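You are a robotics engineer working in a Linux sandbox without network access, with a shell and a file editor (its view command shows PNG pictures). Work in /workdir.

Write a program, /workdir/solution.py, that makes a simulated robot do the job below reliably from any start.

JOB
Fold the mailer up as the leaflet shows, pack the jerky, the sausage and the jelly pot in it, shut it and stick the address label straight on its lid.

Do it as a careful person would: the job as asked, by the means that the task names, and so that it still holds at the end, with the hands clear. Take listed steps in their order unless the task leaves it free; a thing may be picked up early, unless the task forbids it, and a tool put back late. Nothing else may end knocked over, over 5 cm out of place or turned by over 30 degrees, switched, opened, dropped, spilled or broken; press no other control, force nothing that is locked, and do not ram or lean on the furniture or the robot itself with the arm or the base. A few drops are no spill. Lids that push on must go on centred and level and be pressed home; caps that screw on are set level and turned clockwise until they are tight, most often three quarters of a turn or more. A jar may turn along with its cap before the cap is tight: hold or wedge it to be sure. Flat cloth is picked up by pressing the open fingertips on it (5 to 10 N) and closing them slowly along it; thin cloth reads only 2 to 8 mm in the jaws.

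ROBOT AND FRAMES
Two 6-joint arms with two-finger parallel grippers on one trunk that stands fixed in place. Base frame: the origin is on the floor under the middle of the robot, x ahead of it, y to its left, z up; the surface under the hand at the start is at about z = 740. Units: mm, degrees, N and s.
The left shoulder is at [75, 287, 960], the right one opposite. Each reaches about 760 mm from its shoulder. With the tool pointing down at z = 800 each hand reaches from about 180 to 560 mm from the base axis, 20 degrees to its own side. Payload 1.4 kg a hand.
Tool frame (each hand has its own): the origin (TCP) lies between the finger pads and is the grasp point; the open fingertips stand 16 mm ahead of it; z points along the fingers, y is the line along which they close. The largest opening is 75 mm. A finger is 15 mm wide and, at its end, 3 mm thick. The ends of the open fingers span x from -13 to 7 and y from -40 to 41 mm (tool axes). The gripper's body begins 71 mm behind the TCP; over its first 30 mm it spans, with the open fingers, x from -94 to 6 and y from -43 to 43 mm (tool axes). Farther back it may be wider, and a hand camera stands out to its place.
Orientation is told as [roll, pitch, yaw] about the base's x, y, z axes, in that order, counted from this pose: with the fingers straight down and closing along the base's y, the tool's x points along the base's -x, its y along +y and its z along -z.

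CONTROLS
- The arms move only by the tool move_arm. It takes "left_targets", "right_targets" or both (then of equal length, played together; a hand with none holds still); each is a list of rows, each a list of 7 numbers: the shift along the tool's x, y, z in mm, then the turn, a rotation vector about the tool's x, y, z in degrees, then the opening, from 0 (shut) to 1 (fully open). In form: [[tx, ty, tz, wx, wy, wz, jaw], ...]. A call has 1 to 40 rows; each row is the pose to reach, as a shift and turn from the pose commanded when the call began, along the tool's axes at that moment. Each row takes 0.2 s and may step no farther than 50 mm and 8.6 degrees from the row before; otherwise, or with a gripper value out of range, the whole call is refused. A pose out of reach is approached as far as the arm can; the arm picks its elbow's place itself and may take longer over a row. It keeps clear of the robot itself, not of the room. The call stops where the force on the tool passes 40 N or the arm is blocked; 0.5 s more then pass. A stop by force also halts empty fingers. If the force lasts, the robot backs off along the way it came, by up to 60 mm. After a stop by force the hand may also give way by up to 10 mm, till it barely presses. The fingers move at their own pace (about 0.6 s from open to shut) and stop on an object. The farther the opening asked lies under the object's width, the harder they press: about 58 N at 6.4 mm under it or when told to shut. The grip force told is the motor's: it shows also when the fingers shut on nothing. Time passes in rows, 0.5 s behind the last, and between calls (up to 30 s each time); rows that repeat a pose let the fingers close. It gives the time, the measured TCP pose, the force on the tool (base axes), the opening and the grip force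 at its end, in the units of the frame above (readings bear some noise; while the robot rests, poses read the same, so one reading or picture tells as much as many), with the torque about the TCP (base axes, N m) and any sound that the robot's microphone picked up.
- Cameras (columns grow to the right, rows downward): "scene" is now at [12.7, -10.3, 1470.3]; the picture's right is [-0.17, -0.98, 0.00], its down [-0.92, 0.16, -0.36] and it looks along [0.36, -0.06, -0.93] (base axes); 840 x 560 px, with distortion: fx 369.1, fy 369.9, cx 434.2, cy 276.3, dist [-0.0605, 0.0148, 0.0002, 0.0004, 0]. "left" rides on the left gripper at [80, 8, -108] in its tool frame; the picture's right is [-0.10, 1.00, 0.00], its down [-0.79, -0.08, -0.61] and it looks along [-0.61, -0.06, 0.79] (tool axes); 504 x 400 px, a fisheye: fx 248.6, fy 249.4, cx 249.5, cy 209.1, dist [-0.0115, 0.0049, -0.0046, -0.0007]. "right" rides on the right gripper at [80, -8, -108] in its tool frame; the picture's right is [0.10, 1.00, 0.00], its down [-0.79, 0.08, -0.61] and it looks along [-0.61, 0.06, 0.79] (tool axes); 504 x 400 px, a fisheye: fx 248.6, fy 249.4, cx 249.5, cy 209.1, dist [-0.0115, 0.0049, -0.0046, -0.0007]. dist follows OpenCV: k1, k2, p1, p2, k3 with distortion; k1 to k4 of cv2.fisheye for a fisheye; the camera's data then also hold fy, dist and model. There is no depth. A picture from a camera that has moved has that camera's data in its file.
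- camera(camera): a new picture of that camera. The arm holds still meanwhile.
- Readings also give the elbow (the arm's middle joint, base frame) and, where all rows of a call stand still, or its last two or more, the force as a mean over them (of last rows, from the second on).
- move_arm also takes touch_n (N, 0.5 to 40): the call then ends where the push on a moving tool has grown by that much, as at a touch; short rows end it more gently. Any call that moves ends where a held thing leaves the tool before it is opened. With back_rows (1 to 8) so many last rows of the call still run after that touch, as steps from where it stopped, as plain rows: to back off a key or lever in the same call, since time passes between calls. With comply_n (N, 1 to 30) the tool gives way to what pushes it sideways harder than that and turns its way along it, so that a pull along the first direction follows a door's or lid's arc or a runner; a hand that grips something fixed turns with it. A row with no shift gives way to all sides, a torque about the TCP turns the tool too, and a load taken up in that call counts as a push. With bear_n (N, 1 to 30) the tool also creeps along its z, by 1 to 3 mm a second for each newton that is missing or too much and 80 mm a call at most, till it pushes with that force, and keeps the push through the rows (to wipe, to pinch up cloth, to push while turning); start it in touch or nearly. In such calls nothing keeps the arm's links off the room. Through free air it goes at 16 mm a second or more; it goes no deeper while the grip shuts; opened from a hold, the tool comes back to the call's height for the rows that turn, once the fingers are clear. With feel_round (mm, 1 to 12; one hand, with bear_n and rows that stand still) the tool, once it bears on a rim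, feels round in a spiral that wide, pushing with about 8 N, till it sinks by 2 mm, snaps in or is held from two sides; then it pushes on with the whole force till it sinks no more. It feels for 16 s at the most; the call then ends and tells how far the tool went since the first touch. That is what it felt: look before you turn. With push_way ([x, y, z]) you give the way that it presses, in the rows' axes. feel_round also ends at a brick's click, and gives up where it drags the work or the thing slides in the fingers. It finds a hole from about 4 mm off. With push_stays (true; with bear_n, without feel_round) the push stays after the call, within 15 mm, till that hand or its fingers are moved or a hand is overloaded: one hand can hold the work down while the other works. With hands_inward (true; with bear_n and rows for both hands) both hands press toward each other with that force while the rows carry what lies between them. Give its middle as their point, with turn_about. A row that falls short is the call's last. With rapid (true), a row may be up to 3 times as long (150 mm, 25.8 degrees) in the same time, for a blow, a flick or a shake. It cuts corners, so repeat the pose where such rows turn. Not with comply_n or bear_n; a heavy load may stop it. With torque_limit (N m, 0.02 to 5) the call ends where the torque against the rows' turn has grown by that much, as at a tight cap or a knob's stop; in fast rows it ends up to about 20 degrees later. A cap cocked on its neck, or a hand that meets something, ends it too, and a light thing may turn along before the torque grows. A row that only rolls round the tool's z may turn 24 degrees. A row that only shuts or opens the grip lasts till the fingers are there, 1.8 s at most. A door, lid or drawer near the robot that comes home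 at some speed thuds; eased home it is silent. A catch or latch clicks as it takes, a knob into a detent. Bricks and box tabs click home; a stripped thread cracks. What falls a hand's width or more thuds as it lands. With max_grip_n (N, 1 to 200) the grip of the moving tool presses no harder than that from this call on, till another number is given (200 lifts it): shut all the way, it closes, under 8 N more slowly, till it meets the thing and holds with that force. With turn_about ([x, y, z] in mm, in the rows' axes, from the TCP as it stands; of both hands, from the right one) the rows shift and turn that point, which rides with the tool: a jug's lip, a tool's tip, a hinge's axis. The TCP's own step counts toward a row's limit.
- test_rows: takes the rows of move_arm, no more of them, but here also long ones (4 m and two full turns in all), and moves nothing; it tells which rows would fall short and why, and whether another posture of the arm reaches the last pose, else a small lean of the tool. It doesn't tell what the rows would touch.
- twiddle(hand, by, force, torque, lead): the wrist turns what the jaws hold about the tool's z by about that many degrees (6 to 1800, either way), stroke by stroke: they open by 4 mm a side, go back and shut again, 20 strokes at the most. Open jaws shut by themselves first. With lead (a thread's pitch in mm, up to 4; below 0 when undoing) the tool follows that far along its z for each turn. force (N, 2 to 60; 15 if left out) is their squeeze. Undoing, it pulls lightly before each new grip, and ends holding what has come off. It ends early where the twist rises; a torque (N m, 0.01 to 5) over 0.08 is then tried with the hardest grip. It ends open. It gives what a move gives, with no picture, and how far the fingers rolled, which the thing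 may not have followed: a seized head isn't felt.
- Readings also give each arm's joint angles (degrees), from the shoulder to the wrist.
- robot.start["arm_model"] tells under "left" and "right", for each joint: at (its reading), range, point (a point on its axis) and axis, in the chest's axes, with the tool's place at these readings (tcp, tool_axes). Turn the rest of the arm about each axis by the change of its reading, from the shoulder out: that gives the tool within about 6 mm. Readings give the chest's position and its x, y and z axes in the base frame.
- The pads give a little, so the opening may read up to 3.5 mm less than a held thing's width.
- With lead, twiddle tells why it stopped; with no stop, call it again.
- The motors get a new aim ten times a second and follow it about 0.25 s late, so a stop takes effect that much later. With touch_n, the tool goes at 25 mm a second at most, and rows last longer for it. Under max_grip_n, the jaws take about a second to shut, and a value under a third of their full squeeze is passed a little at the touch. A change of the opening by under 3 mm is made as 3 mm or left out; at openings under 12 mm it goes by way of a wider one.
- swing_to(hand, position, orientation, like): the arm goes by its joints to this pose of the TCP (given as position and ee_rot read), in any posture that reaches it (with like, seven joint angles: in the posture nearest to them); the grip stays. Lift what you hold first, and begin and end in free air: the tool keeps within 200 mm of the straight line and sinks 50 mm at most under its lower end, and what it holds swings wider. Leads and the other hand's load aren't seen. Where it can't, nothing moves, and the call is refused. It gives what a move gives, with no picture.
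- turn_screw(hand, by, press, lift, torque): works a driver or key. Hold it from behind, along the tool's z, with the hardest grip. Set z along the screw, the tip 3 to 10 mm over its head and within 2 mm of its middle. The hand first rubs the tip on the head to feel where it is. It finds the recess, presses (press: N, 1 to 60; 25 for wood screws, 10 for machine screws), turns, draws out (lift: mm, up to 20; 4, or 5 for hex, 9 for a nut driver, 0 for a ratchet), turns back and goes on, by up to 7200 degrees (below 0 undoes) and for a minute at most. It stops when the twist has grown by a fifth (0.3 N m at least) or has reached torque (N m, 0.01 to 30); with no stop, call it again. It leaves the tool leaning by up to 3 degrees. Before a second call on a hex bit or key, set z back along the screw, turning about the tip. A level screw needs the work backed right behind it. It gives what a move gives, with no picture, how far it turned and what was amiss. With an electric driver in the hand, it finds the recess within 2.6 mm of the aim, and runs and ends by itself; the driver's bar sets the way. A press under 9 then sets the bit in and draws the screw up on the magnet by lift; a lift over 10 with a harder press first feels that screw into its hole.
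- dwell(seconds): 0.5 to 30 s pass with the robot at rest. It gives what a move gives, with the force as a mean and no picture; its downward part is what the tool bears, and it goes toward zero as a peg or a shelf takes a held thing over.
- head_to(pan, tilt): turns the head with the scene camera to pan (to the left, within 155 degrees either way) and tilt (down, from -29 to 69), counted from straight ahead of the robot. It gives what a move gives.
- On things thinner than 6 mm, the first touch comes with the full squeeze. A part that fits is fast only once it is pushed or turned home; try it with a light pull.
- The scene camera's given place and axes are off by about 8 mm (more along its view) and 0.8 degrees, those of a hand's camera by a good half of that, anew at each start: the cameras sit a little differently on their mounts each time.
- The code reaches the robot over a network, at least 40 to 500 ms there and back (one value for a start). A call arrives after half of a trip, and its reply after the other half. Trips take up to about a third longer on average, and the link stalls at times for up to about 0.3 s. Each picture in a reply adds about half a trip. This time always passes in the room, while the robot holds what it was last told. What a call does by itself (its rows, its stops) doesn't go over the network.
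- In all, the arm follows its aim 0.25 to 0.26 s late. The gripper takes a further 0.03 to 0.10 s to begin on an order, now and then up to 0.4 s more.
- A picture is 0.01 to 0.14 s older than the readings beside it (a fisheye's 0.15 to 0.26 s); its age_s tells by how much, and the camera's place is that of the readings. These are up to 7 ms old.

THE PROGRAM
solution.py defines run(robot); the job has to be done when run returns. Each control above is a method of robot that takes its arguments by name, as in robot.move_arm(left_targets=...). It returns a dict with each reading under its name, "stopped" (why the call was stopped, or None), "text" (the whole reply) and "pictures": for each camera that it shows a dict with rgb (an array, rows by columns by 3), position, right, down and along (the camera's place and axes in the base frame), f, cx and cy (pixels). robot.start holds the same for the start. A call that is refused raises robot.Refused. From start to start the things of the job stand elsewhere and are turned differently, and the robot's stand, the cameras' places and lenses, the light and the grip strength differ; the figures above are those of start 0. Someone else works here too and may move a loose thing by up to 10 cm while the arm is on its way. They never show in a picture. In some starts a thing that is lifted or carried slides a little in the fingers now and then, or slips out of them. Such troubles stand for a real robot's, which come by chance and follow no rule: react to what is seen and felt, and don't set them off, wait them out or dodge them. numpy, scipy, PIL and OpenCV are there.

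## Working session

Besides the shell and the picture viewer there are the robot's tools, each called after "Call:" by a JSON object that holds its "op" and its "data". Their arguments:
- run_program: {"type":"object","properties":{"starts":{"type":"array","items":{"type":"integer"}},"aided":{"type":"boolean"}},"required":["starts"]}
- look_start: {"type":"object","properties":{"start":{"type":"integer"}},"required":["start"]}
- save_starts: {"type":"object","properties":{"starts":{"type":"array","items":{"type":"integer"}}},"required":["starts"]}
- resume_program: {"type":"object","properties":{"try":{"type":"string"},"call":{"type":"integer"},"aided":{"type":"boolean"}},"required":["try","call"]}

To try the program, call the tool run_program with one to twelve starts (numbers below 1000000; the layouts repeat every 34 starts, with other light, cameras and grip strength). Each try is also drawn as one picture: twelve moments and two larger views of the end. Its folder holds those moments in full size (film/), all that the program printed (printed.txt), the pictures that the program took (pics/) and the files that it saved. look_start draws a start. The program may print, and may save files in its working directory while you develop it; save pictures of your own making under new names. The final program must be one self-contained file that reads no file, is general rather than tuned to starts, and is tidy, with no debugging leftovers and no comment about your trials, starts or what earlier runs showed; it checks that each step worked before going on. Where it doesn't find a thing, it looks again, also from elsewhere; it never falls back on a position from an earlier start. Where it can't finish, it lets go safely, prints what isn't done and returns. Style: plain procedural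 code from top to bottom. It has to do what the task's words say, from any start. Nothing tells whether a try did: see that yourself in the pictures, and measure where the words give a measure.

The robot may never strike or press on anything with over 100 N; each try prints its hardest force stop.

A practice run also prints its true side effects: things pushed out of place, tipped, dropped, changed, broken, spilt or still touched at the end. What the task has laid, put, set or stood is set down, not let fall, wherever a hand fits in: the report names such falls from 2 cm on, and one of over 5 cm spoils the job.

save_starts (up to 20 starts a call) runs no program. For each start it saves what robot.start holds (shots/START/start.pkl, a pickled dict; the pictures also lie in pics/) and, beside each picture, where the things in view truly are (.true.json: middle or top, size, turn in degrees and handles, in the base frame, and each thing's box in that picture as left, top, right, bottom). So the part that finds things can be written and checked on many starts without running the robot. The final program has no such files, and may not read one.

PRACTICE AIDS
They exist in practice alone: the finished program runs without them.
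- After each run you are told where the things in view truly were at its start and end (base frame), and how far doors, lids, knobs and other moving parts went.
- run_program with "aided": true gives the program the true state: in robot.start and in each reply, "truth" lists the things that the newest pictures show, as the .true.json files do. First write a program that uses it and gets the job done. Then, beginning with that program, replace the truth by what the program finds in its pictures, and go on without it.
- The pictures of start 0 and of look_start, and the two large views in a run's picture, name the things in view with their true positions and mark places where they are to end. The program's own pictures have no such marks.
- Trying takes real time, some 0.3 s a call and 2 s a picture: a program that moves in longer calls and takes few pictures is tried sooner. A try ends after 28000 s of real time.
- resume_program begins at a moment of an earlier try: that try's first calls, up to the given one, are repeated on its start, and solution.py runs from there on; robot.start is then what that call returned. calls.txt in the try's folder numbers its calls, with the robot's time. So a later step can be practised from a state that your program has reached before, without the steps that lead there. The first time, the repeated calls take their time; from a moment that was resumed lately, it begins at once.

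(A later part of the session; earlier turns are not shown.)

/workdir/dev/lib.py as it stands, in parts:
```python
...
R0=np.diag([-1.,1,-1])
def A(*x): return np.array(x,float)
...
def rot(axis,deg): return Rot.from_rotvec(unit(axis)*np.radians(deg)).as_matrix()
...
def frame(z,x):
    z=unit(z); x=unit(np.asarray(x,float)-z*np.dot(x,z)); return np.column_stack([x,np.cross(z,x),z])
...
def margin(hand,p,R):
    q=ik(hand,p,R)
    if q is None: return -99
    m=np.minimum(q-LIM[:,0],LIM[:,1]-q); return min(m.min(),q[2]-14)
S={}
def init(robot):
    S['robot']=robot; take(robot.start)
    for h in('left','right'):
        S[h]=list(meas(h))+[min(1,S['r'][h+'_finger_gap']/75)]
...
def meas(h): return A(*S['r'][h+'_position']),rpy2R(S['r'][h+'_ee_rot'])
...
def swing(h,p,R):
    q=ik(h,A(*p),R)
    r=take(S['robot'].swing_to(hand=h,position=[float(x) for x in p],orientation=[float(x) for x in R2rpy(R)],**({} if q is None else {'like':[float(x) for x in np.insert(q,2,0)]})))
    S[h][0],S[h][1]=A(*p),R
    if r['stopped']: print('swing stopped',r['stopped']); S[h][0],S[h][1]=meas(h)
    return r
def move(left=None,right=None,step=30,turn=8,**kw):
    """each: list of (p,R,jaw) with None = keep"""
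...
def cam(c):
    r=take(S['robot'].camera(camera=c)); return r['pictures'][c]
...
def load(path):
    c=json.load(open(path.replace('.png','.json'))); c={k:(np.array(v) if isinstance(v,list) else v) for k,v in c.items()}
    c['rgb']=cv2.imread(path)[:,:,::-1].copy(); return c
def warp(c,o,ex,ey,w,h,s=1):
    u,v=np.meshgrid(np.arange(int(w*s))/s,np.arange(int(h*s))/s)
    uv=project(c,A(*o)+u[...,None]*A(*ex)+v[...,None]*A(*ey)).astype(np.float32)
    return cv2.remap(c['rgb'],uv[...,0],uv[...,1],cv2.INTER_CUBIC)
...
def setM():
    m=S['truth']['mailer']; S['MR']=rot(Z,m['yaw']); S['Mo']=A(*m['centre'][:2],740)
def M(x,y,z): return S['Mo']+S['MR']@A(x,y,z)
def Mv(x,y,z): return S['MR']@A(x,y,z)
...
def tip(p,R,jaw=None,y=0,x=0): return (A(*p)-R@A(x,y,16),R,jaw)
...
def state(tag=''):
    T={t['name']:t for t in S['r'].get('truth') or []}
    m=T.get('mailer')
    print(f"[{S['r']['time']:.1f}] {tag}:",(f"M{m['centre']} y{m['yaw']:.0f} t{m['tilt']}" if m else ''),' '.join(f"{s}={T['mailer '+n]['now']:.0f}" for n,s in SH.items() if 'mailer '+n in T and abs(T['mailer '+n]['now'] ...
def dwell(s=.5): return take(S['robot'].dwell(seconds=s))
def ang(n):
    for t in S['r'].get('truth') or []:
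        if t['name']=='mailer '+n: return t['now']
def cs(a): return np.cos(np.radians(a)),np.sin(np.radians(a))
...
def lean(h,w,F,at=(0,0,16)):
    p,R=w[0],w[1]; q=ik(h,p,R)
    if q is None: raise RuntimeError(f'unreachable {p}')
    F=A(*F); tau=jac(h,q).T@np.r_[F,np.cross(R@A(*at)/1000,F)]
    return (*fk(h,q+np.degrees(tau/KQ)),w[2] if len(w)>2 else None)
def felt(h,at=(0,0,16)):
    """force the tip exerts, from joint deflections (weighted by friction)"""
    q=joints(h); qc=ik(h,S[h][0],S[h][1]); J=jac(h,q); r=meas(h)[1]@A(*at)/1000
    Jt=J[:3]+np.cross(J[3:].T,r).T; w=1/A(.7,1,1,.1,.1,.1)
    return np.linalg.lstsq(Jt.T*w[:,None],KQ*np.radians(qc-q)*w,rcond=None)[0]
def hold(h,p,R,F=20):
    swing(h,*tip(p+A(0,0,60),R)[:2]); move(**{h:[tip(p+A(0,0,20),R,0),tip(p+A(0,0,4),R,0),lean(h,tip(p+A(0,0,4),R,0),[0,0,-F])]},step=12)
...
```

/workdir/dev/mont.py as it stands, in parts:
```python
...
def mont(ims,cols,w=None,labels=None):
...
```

Call:
{"op": "run_program", "data": {"starts": [17], "aided": true}}

```text
start 17: the program ran to its end; ended at 56 s after 34 calls; force stops 0; side effects: parcel box is still touched; picture: runs/020_start17/film.png
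truly, at the start (base frame, mm): mailer middle [416.0, -15.0, 741.0], turned -80.0 degrees; jerky middle [565.0, 290.0, 750.0], turned 145.0 degrees; mailer inside top [420.0, -14.0, 743.0], turned -80.0 degrees; sausage middle [371.0, 314.0, 758.0], turned -15.0 degrees; jelly pot middle [398.0, 399.0, 759.0], turned -57.0 degrees; address label middle [595.0, -261.0, 815.0], turned -126.0 degrees; mailer left inner wall middle [381.0, 193.0, 741.0], turned to 0.0 degrees (shut 90.0, open 0.0); mailer left wall top middle [387.0, 156.0, 741.0], turned to 0.0 degrees (shut 90.0, open 0.0); mailer left outer wall middle [393.0, 119.0, 741.0], turned to 0.0 degrees (shut 90.0, open 0.0); mailer left front ear middle [302.0, 93.0, 741.0], turned to -0.0 degrees (shut 90.0, open 0.0); mailer left back ear middle [488.0, 124.0, 741.0], turned to 0.0 degrees (shut 90.0, open 0.0); mailer front wall middle [322.0, -31.0, 741.0], turned to 0.0 degrees (shut 90.0, open 0.0); mailer right inner wall middle [451.0, -222.0, 741.0], turned to 0.0 degrees (shut 90.0, open 0.0); mailer right front ear middle [343.0, -154.0, 741.0], turned to -0.0 degrees (shut 90.0, open 0.0); mailer left lid wing middle [585.0, 131.0, 741.0], turned to 0.0 degrees (shut 90.0, open 0.0); mailer right wall top middle [445.0, -186.0, 741.0], turned to 0.0 degrees (shut 90.0, open 0.0)
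truly, at the end (base frame, mm): mailer middle [419.0, -22.0, 741.0], turned -80.0 degrees; jerky middle [565.0, 290.0, 750.0], turned 145.0 degrees; mailer inside top [422.0, -21.0, 743.0], turned -80.0 degrees; sausage middle [371.0, 314.0, 758.0], turned -15.0 degrees; jelly pot middle [398.0, 399.0, 759.0], turned -57.0 degrees; address label middle [595.0, -261.0, 815.0], turned -126.0 degrees; mailer left inner wall middle [383.0, 186.0, 744.0], turned to 1.2 degrees (shut 90.0, open 0.0); mailer back wall middle [513.0, -5.0, 742.0], turned to 0.0 degrees (shut 90.0, open 0.0); mailer left wall top middle [389.0, 149.0, 742.0], turned to 1.1 degrees (shut 90.0, open 0.0); mailer right outer wall middle [442.0, -155.0, 742.0], turned to 0.1 degrees (shut 90.0, open 0.0); mailer front wall middle [324.0, -38.0, 742.0], turned to 0.0 degrees (shut 90.0, open 0.0); mailer right back ear middle [533.0, -129.0, 742.0], turned to 0.0 degrees (shut 90.0, open 0.0); mailer right front ear middle [347.0, -161.0, 742.0], turned to 0.0 degrees (shut 90.0, open 0.0); mailer left outer wall middle [395.0, 112.0, 742.0], turned to 0.4 degrees (shut 90.0, open 0.0); mailer right wall top middle [448.0, -192.0, 742.0], turned to -0.0 degrees (shut 90.0, open 0.0); mailer left front ear middle [304.0, 85.0, 742.0], turned to 0.0 degrees (shut 90.0, open 0.0)
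truly, parts that move: mailer left inner wall turns from 90 (shut) to 0 (open) degrees: 0 at the start, 0 to 2.3 on the way, 1.2 at the end; mailer left wall top turns from 90 (shut) to 0 (open) degrees: 0 at the start, 0 to 2.6 on the way, 1.1 at the end; mailer left outer wall turns from 90 (shut) to 0 (open) degrees: 0 at the start, 0 to 5.2 on the way, 0.4 at the end; mailer left front ear turns from 90 (shut) to 0 (open) degrees: -0 at the start, -0 to -0 on the way, 0 at the end; mailer left back ear turns from 90 (shut) to 0 (open) degrees: 0 at the start, 0 to 0 on the way, 0 at the end; mailer front wall turns from 90 (shut) to 0 (open) degrees: 0 at the start, 0 to 0 on the way, 0 at the end; mailer right inner wall turns from 90 (shut) to 0 (open) degrees: 0 at the start, 0 to 0 on the way, -0 at the end; mailer right front ear turns from 90 (shut) to 0 (open) degrees: -0 at the start, -0 to -0 on the way, 0 at the end
   touch [ 2.8 -0.4] [ 1.  -0.8] [0.0, -0.0, 0.0]
   up [3.9 9.8] [2.3 2. ] [2.8, 1.4, 1.2]
   15 [ 5.6 11.5] [2.2 1.5] [3.0, 1.6, 1.4]
   30 [ 6.4 15.2] [2.4 0.6] [3.7, 2.2, 2.0]
   45 [10.3 19.2] [ 1.  -0.3] [-0.0, 0.9, 1.1]
   5 [15.9 19.9] [0.2 0.4] [-0.0, 0.9, 1.1]
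   15 [24.5 18.8] [ 1.1 -0.3] [-0.0, 0.9, 1.1]
   30 [39.7 19.2] [ 1.  -0.2] [-0.0, 0.9, 1.1]
   touch [-0.7 -0.7] [ 1.4 -0.9] [-0.0, 0.9, 1.1]
   up [ 4.4 17.1] [1.8 2.2] [5.2, 2.6, 2.3]
   rel [-6.4  0.3] [-0.1  0.5] [-0.0, 0.1, 0.3]
   again [ 3.4 -0.3] [ 1.8 -0.9] [0.0, 0.0, 0.1]
   up [ 3.6 10. ] [1.7 1.6] [2.9, 1.4, 1.2]
   15 [ 5.5 13.2] [1.9 0.6] [3.7, 1.9, 1.6]
   30 [ 6.5 16.9] [1.6 0.1] [4.6, 2.3, 2.0]
   45 [ 5.9 17.3] [0.5 0.9] [4.2, 2.4, 2.1]
   5 [ 7.4 17. ] [ 2.4 -0.4] [4.1, 2.4, 2.1]
   15 [ 7.7 11.2] [ 6.  -1.3] [1.8, 2.4, 2.1]
   30 [14.5  5.3] [ 8.5 -0.8] [0.2, 1.8, 1.7]
```

```bash
cd /workdir; cat > solution.py <<'E'
import sys; sys.path.insert(0,'/workdir/dev')
from lib import *
def run(robot):
    init(robot)
    swing('right',[300,-400,1000],R0)
    swing('left',[300,400,1000],R0)
    cam('scene'); setM()
    hold('right',M(60,0,0),frame(Mv(-.7,0,-1),Mv(0,-1,0)))
    h='left'; e=M(-246,0,0); d=Mv(1,0,0); s=np.cross(Z,d); N=2.8
    sx=max([s,-s],key=lambda x:margin(h,*tip(e,frame(-Z+d,x))[:2]))
    Rt=lambda t:frame(-Z*cs(t)[0]+d*cs(t)[1],sx); sg=np.sign(Rt(0)[:,1]@d)
    T=lambda u,z,t=0:tip(e+d*u+Z*z,Rt(t),0,y=3*sg)
    L=lambda u,z,fu,fz,t=0:lean(h,T(u,z,t),d*fu+Z*fz)
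    def mt(): p=meas(h)[0]+meas(h)[1]@A(0,3*sg,16)-e; return A(p@d,p[2])
    def pr(tag): f=felt(h); print('  ',tag,mt(),A(f@d,f[2]),[ang('left '+n) for n in('outer wall','wall top','inner wall')])
    swing(h,*T(-18,70)[:2]); move(**{h:[T(-18,15),T(-18,3),L(-18,0,0,-3)]},step=10); z0=mt()[1]
    move(**{h:L(0,z0,1.5,-1)},step=4); u0=mt()[0]; pr('touch')
    move(**{h:L(u0,z0,N,-1)},step=4)
    move(**{h:L(u0+1,z0+20,N,1)},step=3); pr('up')
    move(**{h:[L(u0-12,z0+20,0,0)]},step=30); pr('rel')
    move(**{h:[L(u0-10,z0,0,-2),L(u0,z0,1.5,-1.5),L(u0,z0,N,-1)]},step=3); pr('again')
    move(**{h:L(u0,z0+12,N,1)},step=3); pr('up')
    for t in (15,30,45):
        move(**{h:L(u0,z0+12,N,1,t)},turn=5); pr(t)
    for u,z in ((3,25),(8,40),(16,55),(30,65),(50,65),(70,60),(90,50),(110,45)):
        move(**{h:L(u0+u,z0+z,N,1,45)},step=4); pr(u)
    cam('scene');cam(h)
    if ang('left outer wall')<5: return
    for a in (45,70,90,105,120,135):
        c,sn=cs(a); move(**{h:T(145-45*c,45*sn,45 if a<100 else 55)},step=6); dwell(); pr(f'a{a}')
        move(**{h:T(145-45*cs(a-45)[0]-5,45*cs(max(a-45,20))[1],45)},step=6); pr('   back')
    cam('scene'); dwell(10); pr('later')
E
```

```text
(no output)
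```

Call:
{"op": "run_program", "data": {"starts": [17], "aided": true}}

```text
start 17: the program ran to its end; ended at 87 s after 46 calls; force stops 0; side effects: parcel box is still touched; parcel box left side is still touched; picture: runs/021_start17/film.png
truly, at the start (base frame, mm): mailer middle [416.0, -15.0, 741.0], turned -80.0 degrees; jerky middle [565.0, 290.0, 750.0], turned 145.0 degrees; mailer inside top [420.0, -14.0, 743.0], turned -80.0 degrees; sausage middle [371.0, 314.0, 758.0], turned -15.0 degrees; jelly pot middle [398.0, 399.0, 759.0], turned -57.0 degrees; address label middle [595.0, -261.0, 815.0], turned -126.0 degrees; mailer left inner wall middle [381.0, 193.0, 741.0], turned to 0.0 degrees (shut 90.0, open 0.0); mailer left wall top middle [387.0, 156.0, 741.0], turned to 0.0 degrees (shut 90.0, open 0.0); mailer left outer wall middle [393.0, 119.0, 741.0], turned to 0.0 degrees (shut 90.0, open 0.0); mailer left front ear middle [302.0, 93.0, 741.0], turned to -0.0 degrees (shut 90.0, open 0.0); mailer left back ear middle [488.0, 124.0, 741.0], turned to 0.0 degrees (shut 90.0, open 0.0); mailer front wall middle [322.0, -31.0, 741.0], turned to 0.0 degrees (shut 90.0, open 0.0); mailer right inner wall middle [451.0, -222.0, 741.0], turned to 0.0 degrees (shut 90.0, open 0.0); mailer right front ear middle [343.0, -154.0, 741.0], turned to -0.0 degrees (shut 90.0, open 0.0); mailer left lid wing middle [585.0, 131.0, 741.0], turned to 0.0 degrees (shut 90.0, open 0.0); mailer right wall top middle [445.0, -186.0, 741.0], turned to 0.0 degrees (shut 90.0, open 0.0)
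truly, at the end (base frame, mm): mailer middle [416.0, -15.0, 741.0], turned -81.0 degrees; jerky middle [565.0, 290.0, 750.0], turned 145.0 degrees; mailer inside top [420.0, -15.0, 743.0], turned -81.0 degrees; sausage middle [371.0, 314.0, 758.0], turned -15.0 degrees; jelly pot middle [398.0, 399.0, 759.0], turned -57.0 degrees; address label middle [595.0, -261.0, 815.0], turned -126.0 degrees; mailer left outer wall middle [399.0, 87.0, 776.0], turned to 84.6 degrees (shut 90.0, open 0.0); mailer left wall top middle [399.0, 91.0, 814.0], turned to 1.4 degrees (shut 90.0, open 0.0); mailer left inner wall middle [399.0, 93.0, 851.0], turned to 1.2 degrees (shut 90.0, open 0.0); mailer right outer wall middle [438.0, -149.0, 741.0], turned to 0.0 degrees (shut 90.0, open 0.0); mailer left front ear middle [303.0, 93.0, 742.0], turned to 0.0 degrees (shut 90.0, open 0.0); mailer right wall top middle [445.0, -186.0, 741.0], turned to -0.0 degrees (shut 90.0, open 0.0); mailer right back ear middle [530.0, -123.0, 742.0], turned to 0.0 degrees (shut 90.0, open 0.0); mailer right front ear middle [343.0, -154.0, 742.0], turned to 0.0 degrees (shut 90.0, open 0.0); mailer left back ear middle [490.0, 123.0, 742.0], turned to 0.0 degrees (shut 90.0, open 0.0); mailer back wall middle [511.0, 0.0, 741.0], turned to 0.0 degrees (shut 90.0, open 0.0)
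truly, parts that move: mailer left inner wall turns from 90 (shut) to 0 (open) degrees: 0 at the start, -6.5 to 13.8 on the way, 1.2 at the end; mailer left wall top turns from 90 (shut) to 0 (open) degrees: 0 at the start, -1 to 21 on the way, 1.4 at the end; mailer left outer wall turns from 90 (shut) to 0 (open) degrees: 0 at the start, 0 to 130.3 on the way, 84.6 at the end; mailer left front ear turns from 90 (shut) to 0 (open) degrees: -0 at the start, -0 to -0 on the way, 0 at the end; mailer left back ear turns from 90 (shut) to 0 (open) degrees: 0 at the start, 0 to 0 on the way, 0 at the end; mailer front wall turns from 90 (shut) to 0 (open) degrees: 0 at the start, 0 to 0 on the way, 0 at the end; mailer right inner wall turns from 90 (shut) to 0 (open) degrees: 0 at the start, 0 to 0 on the way, -0 at the end; mailer right front ear turns from 90 (shut) to 0 (open) degrees: -0 at the start, -0 to -0 on the way, 0 at the end
   touch [2.  0.1] [ 1.2 -1.6] [0.0, -0.0, 0.0]
   up [ 8.2 17.8] [1.3 2. ] [-0.0, 0.9, 1.0]
   rel [-8.2 18. ] [-0.4  0.8] [-0.0, 0.9, 1.0]
   again [ 3.2 -0.4] [ 2.3 -1.2] [0.0, 0.9, 1.0]
   up [ 3.8 10. ] [2.2 1.5] [2.8, 2.2, 2.0]
   15 [ 5.7 11.9] [2.3 1. ] [3.3, 2.5, 2.3]
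   30 [ 7.4 16. ] [2.3 0. ] [4.6, 2.7, 2.4]
   45 [ 7.1 17.4] [1.5 0.1] [4.2, 2.7, 2.4]
   3 [ 8.6 26.8] [1.6 0.4] [6.9, 3.5, 3.1]
   8 [12.9 42. ] [2. 0.] [10.1, 7.0, 6.4]
   16 [20.2 57.4] [ 2.7 -0.7] [12.5, 11.6, 10.8]
   30 [35.3 68.4] [ 2.4 -0.5] [15.6, 19.7, 13.1]
   50 [56.7 69. ] [ 1.7 -0.3] [26.2, 17.9, 10.4]
   70 [77.1 68. ] [ 2.7 -1.4] [38.9, 13.4, 6.1]
   90 [96.8 58.3] [ 2.9 -1.4] [49.1, 9.7, 2.3]
   110 [115.4  50.7] [ 2.9 -0.6] [59.4, 6.9, 1.2]
   a45 [112.3  47. ] [ 5.4 -6.4] [55.3, 8.9, 2.9]
      back [94.6 28.4] [ 4.6 -6.1] [33.3, 21.0, 13.8]
   a70 [127.5  54.2] [ 5.  -5.5] [71.8, -1.0, -6.5]
      back [102.8  37.5] [ 3.8 -6.4] [43.9, 15.2, 8.1]
   a90 [142.1  49.4] [ 2.8 -2.4] [86.6, 0.7, 0.7]
      back [109.3  33.2] [-0.4  0.6] [59.6, 1.0, 0.7]
   a105 [150.2  42.2] [ 3.9 -0.7] [96.8, 1.5, 1.2]
      back [117.3  36.3] [-1.   0.4] [62.5, 1.5, 1.2]
   a120 [162.7  38.8] [ 3.7 -0.8] [114.2, 1.4, 1.2]
      back [129.3  40.6] [-1.1  1. ] [69.5, 1.4, 1.2]
   a135 [171.3  30.8] [ 3.9 -0.5] [130.3, 1.4, 1.2]
      back [139.5  41.6] [-1.   0.6] [84.8, 1.4, 1.2]
   later [139.5  41.8] [-1.   0.6] [84.6, 1.4, 1.2]
```

```bash
cd /workdir
tail -5 runs/021_start17/calls.txt; cat > solution.py <<'E'
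import sys; sys.path.insert(0,'/workdir/dev')
from lib import *
def run(robot):
    init(robot); cam('scene'); setM(); S['tolerant']=1
    h='left'; e=M(-246,0,0); d=Mv(1,0,0); s=np.cross(Z,d); N=2.8
    sx=max([s,-s],key=lambda x:margin(h,*tip(e,frame(-Z+d,x))[:2]))
    Rt=lambda t:frame(-Z*cs(t)[0]+d*cs(t)[1],sx); sg=np.sign(Rt(0)[:,1]@d)
    T=lambda u,z,t=0:tip(e+d*u+Z*z,Rt(t),0,y=3*sg)
    def mt(): p=meas(h)[0]+meas(h)[1]@A(0,3*sg,16)-e; return A(p@d,p[2])
    def pr(tag): f=felt(h); print('  ',tag,mt(),A(f@d,f[2]),[ang('left '+n) for n in('outer wall','wall top','inner wall')])
    P=lambda a,t=50,r=50:T(145-r*cs(a)[0],r*cs(a)[1],t)
    def out(tag): move(left=T(60,12,50),step=8); pr(tag); dwell(5); pr('  5s')
    out('out')
    move(left=[P(45),P(90),P(120),P(135)],step=8); pr('135'); dwell(20); pr('20s'); out('out')
    p,R=meas('right'); move(right=(p+Z*150+Mv(150,0,0),R))
    move(left=[P(45),P(90),P(120),P(135)],step=8); pr('135 nohold'); state();  out('out'); state()
    cam('scene')
E
```

```text
42 72.2 s move_arm
43 73.4 s dwell
44 75.5 s move_arm
45 75.7 s camera
46 86.4 s dwell
```

Call:
{"op": "resume_program", "data": {"try": "runs/021_start17", "call": 46, "aided": true}}

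```text
start 17: the program ran to its end; ended at 147 s after 12 calls; force stops 0; side effects: none; picture: runs/022_start17/film.png
truly, at the start (base frame, mm): mailer middle [416.0, -15.0, 741.0], turned -80.0 degrees; jerky middle [565.0, 290.0, 750.0], turned 145.0 degrees; mailer inside top [420.0, -14.0, 743.0], turned -80.0 degrees; sausage middle [371.0, 314.0, 758.0], turned -15.0 degrees; jelly pot middle [398.0, 399.0, 759.0], turned -57.0 degrees; address label middle [595.0, -261.0, 815.0], turned -126.0 degrees; mailer left inner wall middle [381.0, 193.0, 741.0], turned to 0.0 degrees (shut 90.0, open 0.0); mailer left wall top middle [387.0, 156.0, 741.0], turned to 0.0 degrees (shut 90.0, open 0.0); mailer left outer wall middle [393.0, 119.0, 741.0], turned to 0.0 degrees (shut 90.0, open 0.0); mailer left front ear middle [302.0, 93.0, 741.0], turned to -0.0 degrees (shut 90.0, open 0.0); mailer left back ear middle [488.0, 124.0, 741.0], turned to 0.0 degrees (shut 90.0, open 0.0); mailer front wall middle [322.0, -31.0, 741.0], turned to 0.0 degrees (shut 90.0, open 0.0); mailer right inner wall middle [451.0, -222.0, 741.0], turned to 0.0 degrees (shut 90.0, open 0.0); mailer right front ear middle [343.0, -154.0, 741.0], turned to -0.0 degrees (shut 90.0, open 0.0); mailer left lid wing middle [585.0, 131.0, 741.0], turned to 0.0 degrees (shut 90.0, open 0.0); mailer right wall top middle [445.0, -186.0, 741.0], turned to 0.0 degrees (shut 90.0, open 0.0)
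truly, at the end (base frame, mm): mailer middle [413.0, -62.0, 742.0], turned -78.0 degrees; jerky middle [565.0, 290.0, 750.0], turned 145.0 degrees; mailer inside top [417.0, -61.0, 743.0], turned -78.0 degrees; sausage middle [371.0, 314.0, 758.0], turned -15.0 degrees; jelly pot middle [398.0, 399.0, 759.0], turned -57.0 degrees; address label middle [595.0, -261.0, 815.0], turned -126.0 degrees; mailer right wall top middle [449.0, -231.0, 742.0], turned to -0.0 degrees (shut 90.0, open 0.0); mailer right outer wall middle [441.0, -194.0, 742.0], turned to 0.0 degrees (shut 90.0, open 0.0); mailer right inner wall middle [457.0, -268.0, 742.0], turned to 0.0 degrees (shut 90.0, open 0.0); mailer left wall top middle [389.0, 55.0, 812.0], turned to 1.1 degrees (shut 90.0, open 0.0); mailer left outer wall middle [391.0, 46.0, 775.0], turned to 75.0 degrees (shut 90.0, open 0.0); mailer left back ear middle [480.0, 80.0, 742.0], turned to 0.0 degrees (shut 90.0, open 0.0); mailer left inner wall middle [387.0, 63.0, 848.0], turned to 1.1 degrees (shut 90.0, open 0.0); mailer right front ear middle [347.0, -204.0, 742.0], turned to 0.1 degrees (shut 90.0, open 0.0); mailer left front ear middle [295.0, 41.0, 742.0], turned to 0.0 degrees (shut 90.0, open 0.0); mailer right back ear middle [532.0, -165.0, 742.0], turned to 0.0 degrees (shut 90.0, open 0.0)
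truly, parts that move: mailer left inner wall turns from 90 (shut) to 0 (open) degrees: 0 at the start, -6.5 to 13.8 on the way, 1.1 at the end; mailer left wall top turns from 90 (shut) to 0 (open) degrees: 0 at the start, -1 to 21 on the way, 1.1 at the end; mailer left outer wall turns from 90 (shut) to 0 (open) degrees: 0 at the start, 0 to 130.3 on the way, 75 at the end; mailer left front ear turns from 90 (shut) to 0 (open) degrees: -0 at the start, -0 to -0 on the way, 0 at the end; mailer left back ear turns from 90 (shut) to 0 (open) degrees: 0 at the start, 0 to 0 on the way, 0 at the end; mailer front wall turns from 90 (shut) to 0 (open) degrees: 0 at the start, 0 to 0 on the way, 0 at the end; mailer right inner wall turns from 90 (shut) to 0 (open) degrees: 0 at the start, 0 to 0 on the way, 0 at the end; mailer right front ear turns from 90 (shut) to 0 (open) degrees: -0 at the start, -0 to 0.1 on the way, 0.1 at the end
   out [61.  15.4] [ 0.6 -0.2] [68.4, 1.4, 1.2]
     5s [61.  15.6] [ 0.7 -0.1] [68.4, 1.4, 1.2]
   135 [178.3  40.9] [ 3.4 -1.7] [128.8, 1.3, 1.2]
   20s [178.7  40.8] [ 3.  -1.4] [129.3, 1.3, 1.2]
   out [60.2 16.5] [ 1.3 -0.6] [75.0, 1.3, 1.2]
     5s [60.2 16.6] [ 1.2 -0.6] [75.0, 1.3, 1.2]
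   135 nohold [179.6  39.5] [ 2. -1.] [77.3, 1.1, 1.1]
[136.6] : M[413.0, -61.0, 742.0] y-78 t0 Lo=77 Lt=1 Li=1
   out [60.7 16.1] [ 0.7 -0.1] [75.0, 1.1, 1.1]
     5s [60.8 16.1] [ 0.6 -0.1] [75.0, 1.1, 1.1]
[146.2] : M[413.0, -62.0, 742.0] y-78 t0 Lo=75 Lt=1 Li=1
```

```bash
cd /workdir
ls shots/0 shots/0/pics; cat dev/geo.py dev/rect.py dev/mont.py; python3 -c "
import json;d=json.load(open('shots/0/pics/000_scene.true.json'));print(type(d));print(json.dumps(d)[:2500])"
```

```text
shots/0:
pics
start.pkl

shots/0/pics:
000_left.json
000_left.png
000_left.true.json
000_right.json
000_right.png
000_right.true.json
000_scene.json
000_scene.png
000_scene.true.json
import sys,glob;sys.path.insert(0,'/workdir/dev')
from lib import *
from collections import defaultdict
D=defaultdict(list)
for i in range(34):
    T={}
    for f in glob.glob(f'/workdir/shots/{i}/pics/*.true.json'):
        for t in json.load(open(f))['things']: T[t['name']]=t
    m=T['mailer'];R=rot(Z,m['yaw']);o=A(*m['centre'][:2],740)
    for n,t in T.items():
        if 'pivot' in t:
            D[n].append(np.r_[R.T@(t['centre']-o),R.T@(t['pivot']-o),R.T@t['axis'],R.T@(t['handles'][0]-o) if 'handles' in t else [0,0,0]])
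        if n=='mailer inside': D[n].append(R.T@(t['top']-o))
    if 'leaflet' in T: print(i,T['leaflet']['centre'],T['leaflet']['size'],T['leaflet']['yaw'],end='; ')
print()
for n in sorted(D): print(f'{n:26s}',len(D[n]),np.mean(D[n],0))
import sys,glob;sys.path.insert(0,'/workdir/dev')
from lib import *
from mont import mont
ims=[]
for i in (17,31,9,23):
    c=load(f'/workdir/shots/{i}/pics/000_scene.png')
    m=[t for t in json.load(open(f'/workdir/shots/{i}/pics/000_scene.true.json'))['things'] if t['name']=='mailer'][0]
    R=rot(Z,m['yaw']);o=A(*m['centre'][:2],743)
    im=warp(c,o+R@A(-280,350,0),R[:,0],-R[:,1],560,520,1.6)[:,:,::-1].copy()
    ims.append(im)
cv2.imwrite('/workdir/dev/a.png',mont(ims,2))
import cv2,numpy as np,sys
def mont(ims,cols,w=None,labels=None):
    if w: ims=[cv2.resize(i,(w,int(i.shape[0]*w/i.shape[1])),interpolation=cv2.INTER_AREA if w<i.shape[1] else cv2.INTER_CUBIC) for i in ims]
    H=max(i.shape[0] for i in ims);W=max(i.shape[1] for i in ims)
    rows=(len(ims)+cols-1)//cols
    o=np.zeros((rows*H,cols*W,3),np.uint8)
    for k,i in enumerate(ims):
        r,c=divmod(k,cols); o[r*H:r*H+i.shape[0],c*W:c*W+i.shape[1]]=i
        if labels: cv2.putText(o,str(labels[k]),(c*W+5,r*H+18),0,0.6,(0,255,255),2)
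    return o
<class 'dict'>
{"time_s": 0.0, "things": [{"name": "mailer", "centre": [303.0, -115.0, 741.0], "size": [201.0, 123.0, 3.0], "yaw": -83.0, "tilt": 0, "foot_top_z": [740.0, 743.0], "box": [401, 228, 509, 305]}, {"name": "jerky", "centre": [406.0, 179.0, 750.0], "size": [100.0, 52.0, 20.0], "yaw": -115.0, "tilt": 0, "foot_top_z": [740.0, 760.0], "box": [292, 225, 340, 260]}, {"name": "mailer inside", "top": [307.0, -114.0, 743.0], "size": [157.0, 96.0], "yaw": -83.0}, {"name": "sausage", "centre": [240.0, 272.0, 758.0], "size": [140.0, 38.0, 36.0], "yaw": -91.0, "tilt": 0, "foot_top_z": [740.0, 776.0], "box": [235, 308, 308, 335]}, {"name": "jelly pot", "centre": [378.0, 363.0, 759.0], "size": [46.0, 46.0, 38.0], "yaw": 141.0, "tilt": 0, "foot_top_z": [740.0, 778.0], "box": [214, 253, 242, 279]}, {"name": "address label", "centre": [210.0, -449.0, 815.0], "size": [60.0, 84.0, 0.0], "yaw": -73.0, "tilt": 0, "foot_top_z": [814.0, 816.0], "box": [608, 241, 656, 284]}, {"name": "mailer left inner wall", "centre": [277.0, 94.0, 741.0], "handles": [[274.0, 120.0, 741.0]], "moves": "turns", "axis": [0.99, 0.12, 0.0], "pivot": [281.0, 60.0, 741.0], "now": 0.0, "shut_open": [90.0, 0.0], "box": [338, 263, 382, 322]}, {"name": "mailer right wall top", "centre": [324.0, -287.0, 741.0], "moves": "turns", "axis": [-0.99, -0.12, 0.0], "pivot": [324.0, -283.0, 741.0], "now": -0.0, "shut_open": [90.0, 0.0], "box": [517, 220, 540, 267]}, {"name": "mailer right inner wall", "centre": [329.0, -324.0, 741.0], "handles": [[332.0, -350.0, 741.0]], "moves": "turns", "axis": [-0.99, -0.12, 0.0], "pivot": [325.0, -290.0, 741.0], "now": -0.0, "shut_open": [90.0, 0.0], "box": [520, 214, 568, 266]}, {"name": "mailer left wall top", "centre": [282.0, 57.0, 741.0], "moves": "turns", "axis":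 [0.99, 0.12, 0.0], "pivot": [282.0, 54.0, 741.0], "now": 0.0, "shut_open": [90.0, 0.0], "box": [368, 262, 385, 314]}, {"name": "label feeder", "centre": [249.0, -437.0, 777.0], "size": [120.0, 118.0, 75.0], "yaw": -73.0, "tilt": 0, "foot_top_z": [740.0, 815.0], "box": [567, 215, 656, 290]}, {"name": "mailer right outer wall", "centre": [320.0, -249.0, 741.0], "moves": "turns", "axis": [-0.99, -0.12, 0.0], "pivot": [315.0, -215.0, 741.0], "now": 0.0, "shut_open": [90.0, 0.0], "box": [488, 219, 538, 277]}, {"name": "mailer left outer wall", "centre": [286.0, 20.0, 741.0], "moves": "turns", "axis": [0.99, 0.12, 0.0], "pivot": [290.0, -15.0, 741.0], "now": 0.0, "shut_open": [90.0, 0.0], "box": [370, 252, 417, 314]}, {"nam
```

```bash
cd /workdir; cat > dev/lay.py <<'E'
import sys,glob;sys.path.insert(0,'/workdir/dev')
from lib import *
from mont import mont
half=[(0,-130),(131,-128),(156,-112),(156,-64),(170,-63),(246,-56),(246,56),(170,63),(156,64),(156,112),(131,128),(90,132),(150,190),(150,222),(90,244),(85,313),(0,313)]
out=np.array(half+[(-x,y) for x,y in half[::-1]],float)
ims=[];s=.16
for i in range(34):
    T={}
    for f in glob.glob(f'/workdir/shots/{i}/pics/*.true.json'):
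        for t in json.load(open(f))['things']: T[t['name']]=t
    c=load(f'/workdir/shots/{i}/pics/000_scene.png')
    im=warp(c,(1000,750,740),(0,-1,0),(-1,0,0),1500,950,s)[:,:,::-1].copy()
    px=lambda P:np.int32(np.column_stack([750-P[:,1],1000-P[:,0]])*s*8)
    for n,col in(('mailer',(0,255,255)),('jerky',(0,255,0)),('sausage',(0,0,255)),('jelly pot',(255,0,255)),('label feeder',(255,255,255)),('leaflet',(255,255,0))):
        if n not in T: continue
        t=T[n];a,b=A(*t['size'][:2])/2
        P=out if n=='mailer' else A([a,b],[a,-b],[-a,-b],[-a,b])
        cv2.polylines(im,[px(P@rot(Z,t['yaw'])[:2,:2].T+t['centre'][:2])],True,col,1,cv2.LINE_AA,3)
    for x in(200,400,600,800): cv2.line(im,(0,int((1000-x)*s)),(6,int((1000-x)*s)),(0,255,255))
    ims.append(im)
cv2.imwrite('/workdir/dev/a.png',mont(ims,6,None,list(range(34))))
E
python3 dev/lay.py
```

```text
(no output)
```

View /workdir/dev/a.png

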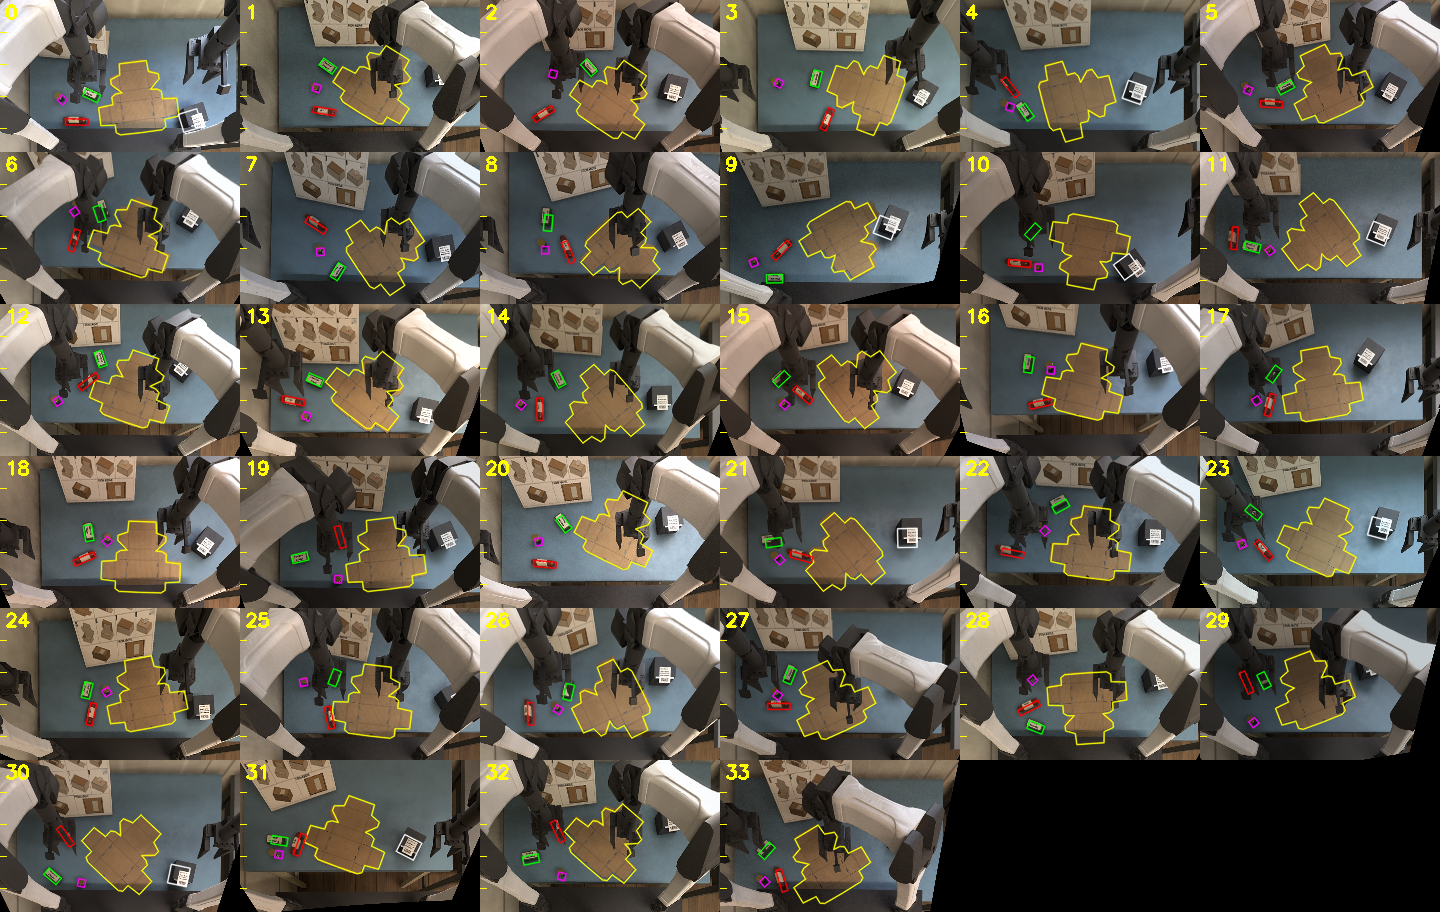

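```bash
cd /workdir; cat > dev/peel.py <<'E'
from lib import *
def trial(h,e,d,r,name,t0=0,N=2.8,rate=6,lean_=0,yaw=0,gap=False,first=False,tmax=45,ks=(3,8,16,25),x=0):
    s=np.cross(Z,d)
    sx=max([s,-s],key=lambda x:margin(h,*tip(e,frame(-Z+d,x))[:2]))
    Rb=frame(-Z,sx); sg=np.sign(Rb[:,1]@d)
    Rb=rot(np.cross(sx,-Z),lean_)@rot(np.cross(sx,d),yaw)@Rb
    Rt=lambda t:rot(np.cross(-Z,d),t)@Rb
    T=lambda u,z,t=t0:tip(e+d*u+Z*z,Rt(t),0,y=3*sg,x=x)
    L=lambda u,z,fu,fz,t=t0:lean(h,T(u,z,t),d*fu+Z*fz)
    def mt(): p=meas(h)[0]+meas(h)[1]@A(x,3*sg,16)-e; return A(p@d,p[2])
    if first: swing(h,*T(-18,70)[:2])
    if not gap:
        move(**{h:[T(-18,35),T(15,35),T(15,8),L(15,2,0,-4),T(15,20),T(-18,20)]},step=15)
    move(**{h:[T(-14,15),T(-14,3),L(-14,0,0,-3)]},step=10); z0=mt()[1]
    move(**{h:L(0,z0,1.5,-1)},step=4); u0=mt()[0]; a0=ang(name)
    move(**{h:L(u0,z0,N,-1)},step=4); u0=mt()[0]
    out=[];k0=0
    for k1 in ks:
        move(**{h:[L(u0+r-np.sqrt(r*r-k*k),z0+k,N*np.sqrt(1-k*k/r/r),-1+min(k,2)-N*k/r,min(tmax,t0+rate*k)) for k in np.linspace(k0,k1,5)[1:]]},step=4); k0=k1
        out.append(f'{ang(name)}({mt()[0]-u0:.0f},{mt()[1]-z0:.0f})')
    print(f't0={t0} N={N} rate={rate} lean={lean_} yaw={yaw} gap={a0} u0={u0:.1f} z0={z0:.1f}:',*out)
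    move(**{h:[T(-25,25,tmax),T(-18,25)]},step=20)
E
cat > solution.py <<'E'
import sys; sys.path.insert(0,'/workdir/dev')
from peel import *
def run(robot):
    init(robot)
    swing('right',[300,-400,1000],R0)
    swing('left',[300,400,1000],R0)
    cam('scene'); setM()
    hold('right',M(40,40,0),frame(Mv(0,-.6,-1),[-1,0,0]))
    a=('left',M(45,-130,0),Mv(0,1,0),68,'front wall')
    trial(*a,first=True); trial(*a,gap=True)
    trial(*a,t0=-8); trial(*a,t0=-8,gap=True)
    trial(*a,t0=-8,rate=12); trial(*a,t0=-8,rate=12,gap=True)
    trial(*a,t0=-8,rate=3); trial(*a,t0=-8,rate=3,gap=True)
    trial(*a,t0=-8,lean_=8,yaw=10,x=6); trial(*a,t0=-8,lean_=8,yaw=10,x=6,gap=True)
    trial(*a,t0=-8,lean_=-8,yaw=-10,x=-6); trial(*a,t0=-8,lean_=-8,yaw=-10,x=-6,gap=True)
    trial(*a,t0=-8,N=4.5); trial(*a,t0=-8,N=4.5,gap=True)
    state()
E
```

```text
(no output)
```

Call:
{"op": "run_program", "data": {"starts": [4], "aided": true}}

```text
start 4: the program crashed; ended at 23 s after 15 calls; force stops 0; side effects: parcel box is still touched; picture: runs/023_start4/film.png
truly, at the start (base frame, mm): mailer middle [367.0, 103.0, 741.0], turned -165.0 degrees; jerky middle [301.0, 339.0, 750.0], turned 35.0 degrees; mailer inside top [368.0, 99.0, 743.0], turned -165.0 degrees; sausage middle [457.0, 437.0, 758.0], turned 39.0 degrees; jelly pot middle [333.0, 439.0, 759.0], turned 72.0 degrees; address label middle [386.0, -324.0, 815.0], turned -109.0 degrees; label feeder middle [425.0, -337.0, 777.0], turned -109.0 degrees; mailer front wall middle [343.0, 195.0, 741.0], turned to 0.0 degrees (shut 90.0, open 0.0); mailer left front ear middle [465.0, 226.0, 741.0], turned to -0.0 degrees (shut 90.0, open 0.0); mailer right front ear middle [223.0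, 163.0, 741.0], turned to -0.0 degrees (shut 90.0, open 0.0); mailer tuck flap middle [438.0, -169.0, 741.0], turned to -0.0 degrees (shut 90.0, open 0.0); mailer right lid wing middle [304.0, -111.0, 741.0], turned to 0.0 degrees (shut 90.0, open 0.0); mailer left outer wall middle [499.0, 137.0, 741.0], turned to 0.0 degrees (shut 90.0, open 0.0); mailer right outer wall middle [236.0, 69.0, 741.0], turned to -0.0 degrees (shut 90.0, open 0.0); mailer left wall top middle [535.0, 146.0, 741.0], turned to 0.0 degrees (shut 90.0, open 0.0); mailer right wall top middle [200.0, 59.0, 741.0], turned to -0.0 degrees (shut 90.0, open 0.0)
truly, at the end (base frame, mm): mailer middle [367.0, 103.0, 741.0], turned -165.0 degrees; jerky middle [301.0, 339.0, 750.0], turned 35.0 degrees; mailer inside top [368.0, 99.0, 743.0], turned -165.0 degrees; sausage middle [457.0, 437.0, 758.0], turned 39.0 degrees; jelly pot middle [333.0, 439.0, 759.0], turned 72.0 degrees; address label middle [386.0, -324.0, 815.0], turned -109.0 degrees; mailer back wall middle [392.0, 10.0, 741.0], turned to 0.0 degrees (shut 90.0, open 0.0); mailer front wall middle [343.0, 195.0, 742.0], turned to 0.4 degrees (shut 90.0, open 0.0); mailer right back ear middle [270.0, -20.0, 741.0], turned to 0.0 degrees (shut 90.0, open 0.0); mailer right front ear middle [223.0, 163.0, 742.0], turned to 0.0 degrees (shut 90.0, open 0.0); mailer right outer wall middle [236.0, 69.0, 741.0], turned to 0.0 degrees (shut 90.0, open 0.0); mailer right wall top middle [200.0, 59.0, 742.0], turned to -0.0 degrees (shut 90.0, open 0.0); mailer lid middle [415.0, -82.0, 741.0], turned to -0.0 degrees (shut 90.0, open 0.0); mailer right lid wing middle [304.0, -111.0, 741.0], turned to 0.0 degrees (shut 90.0, open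 0.0); mailer right inner wall middle [164.0, 50.0, 741.0], turned to -0.0 degrees (shut 90.0, open 0.0); mailer left back ear middle [512.0, 42.0, 741.0], turned to 0.0 degrees (shut 90.0, open 0.0)
truly, parts that move: mailer front wall turns from 90 (shut) to 0 (open) degrees: 0 at the start, 0 to 0.4 on the way, 0.4 at the end; mailer left front ear turns from 90 (shut) to 0 (open) degrees: -0 at the start, -0 to -0 on the way, 0 at the end; mailer right front ear turns from 90 (shut) to 0 (open) degrees: -0 at the start, -0 to -0 on the way, 0 at the end; mailer tuck flap turns from 90 (shut) to 0 (open) degrees: -0 at the start, -0 to -0 on the way, -0 at the end; mailer right lid wing turns from 90 (shut) to 0 (open) degrees: 0 at the start, 0 to 0 on the way, 0 at the end; mailer left outer wall turns from 90 (shut) to 0 (open) degrees: 0 at the start, 0 to 0 on the way, 0 at the end; mailer right outer wall turns from 90 (shut) to 0 (open) degrees: -0 at the start, -0 to -0 on the way, 0 at the end; mailer left wall top turns from 90 (shut) to 0 (open) degrees: 0 at the start, 0 to 0 on the way, 0 at the end
t0=0 N=2.8 rate=6 lean=0 yaw=0 gap=-0.0 u0=3.3 z0=-1.9: 0.4(7,6) 0.4(8,15) 0.4(8,20) 0.4(10,29)
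   * left hand out of reach, approached as far as the arm can row 1 (row 1: the arm would meet the robot's body; short by 4.0 mm and 0.0 degrees)
   stopped: None
Traceback (most recent call last):
  File "solution.py", line 10, in run
    trial(*a,first=True); trial(*a,gap=True)
    ~~~~~^^^^^^^^^^^^^^^
  File "/workdir/dev/peel.py", line 22, in trial
    move(**{h:[T(-25,25,tmax),T(-18,25)]},step=20)
    ~~~~^^^^^^^^^^^^^^^^^^^^^^^^^^^^^^^^^^^^^^^^^^
  File "/workdir/dev/lib.py", line 89, in move
    if not r['stopped'] and not S.get('tolerant'): raise RuntimeError('short')
                                                   ^^^^^^^^^^^^^^^^^^^^^^^^^^^
RuntimeError: short
```

```bash
cd /workdir; sed -i 's/M(45,-130,0)/M(-60,-130,0)/; s/M(40,40,0)/M(-55,40,0)/; s/init(robot)$/init(robot); S["tolerant"]=1/' solution.py
```

```text
(no output)
```

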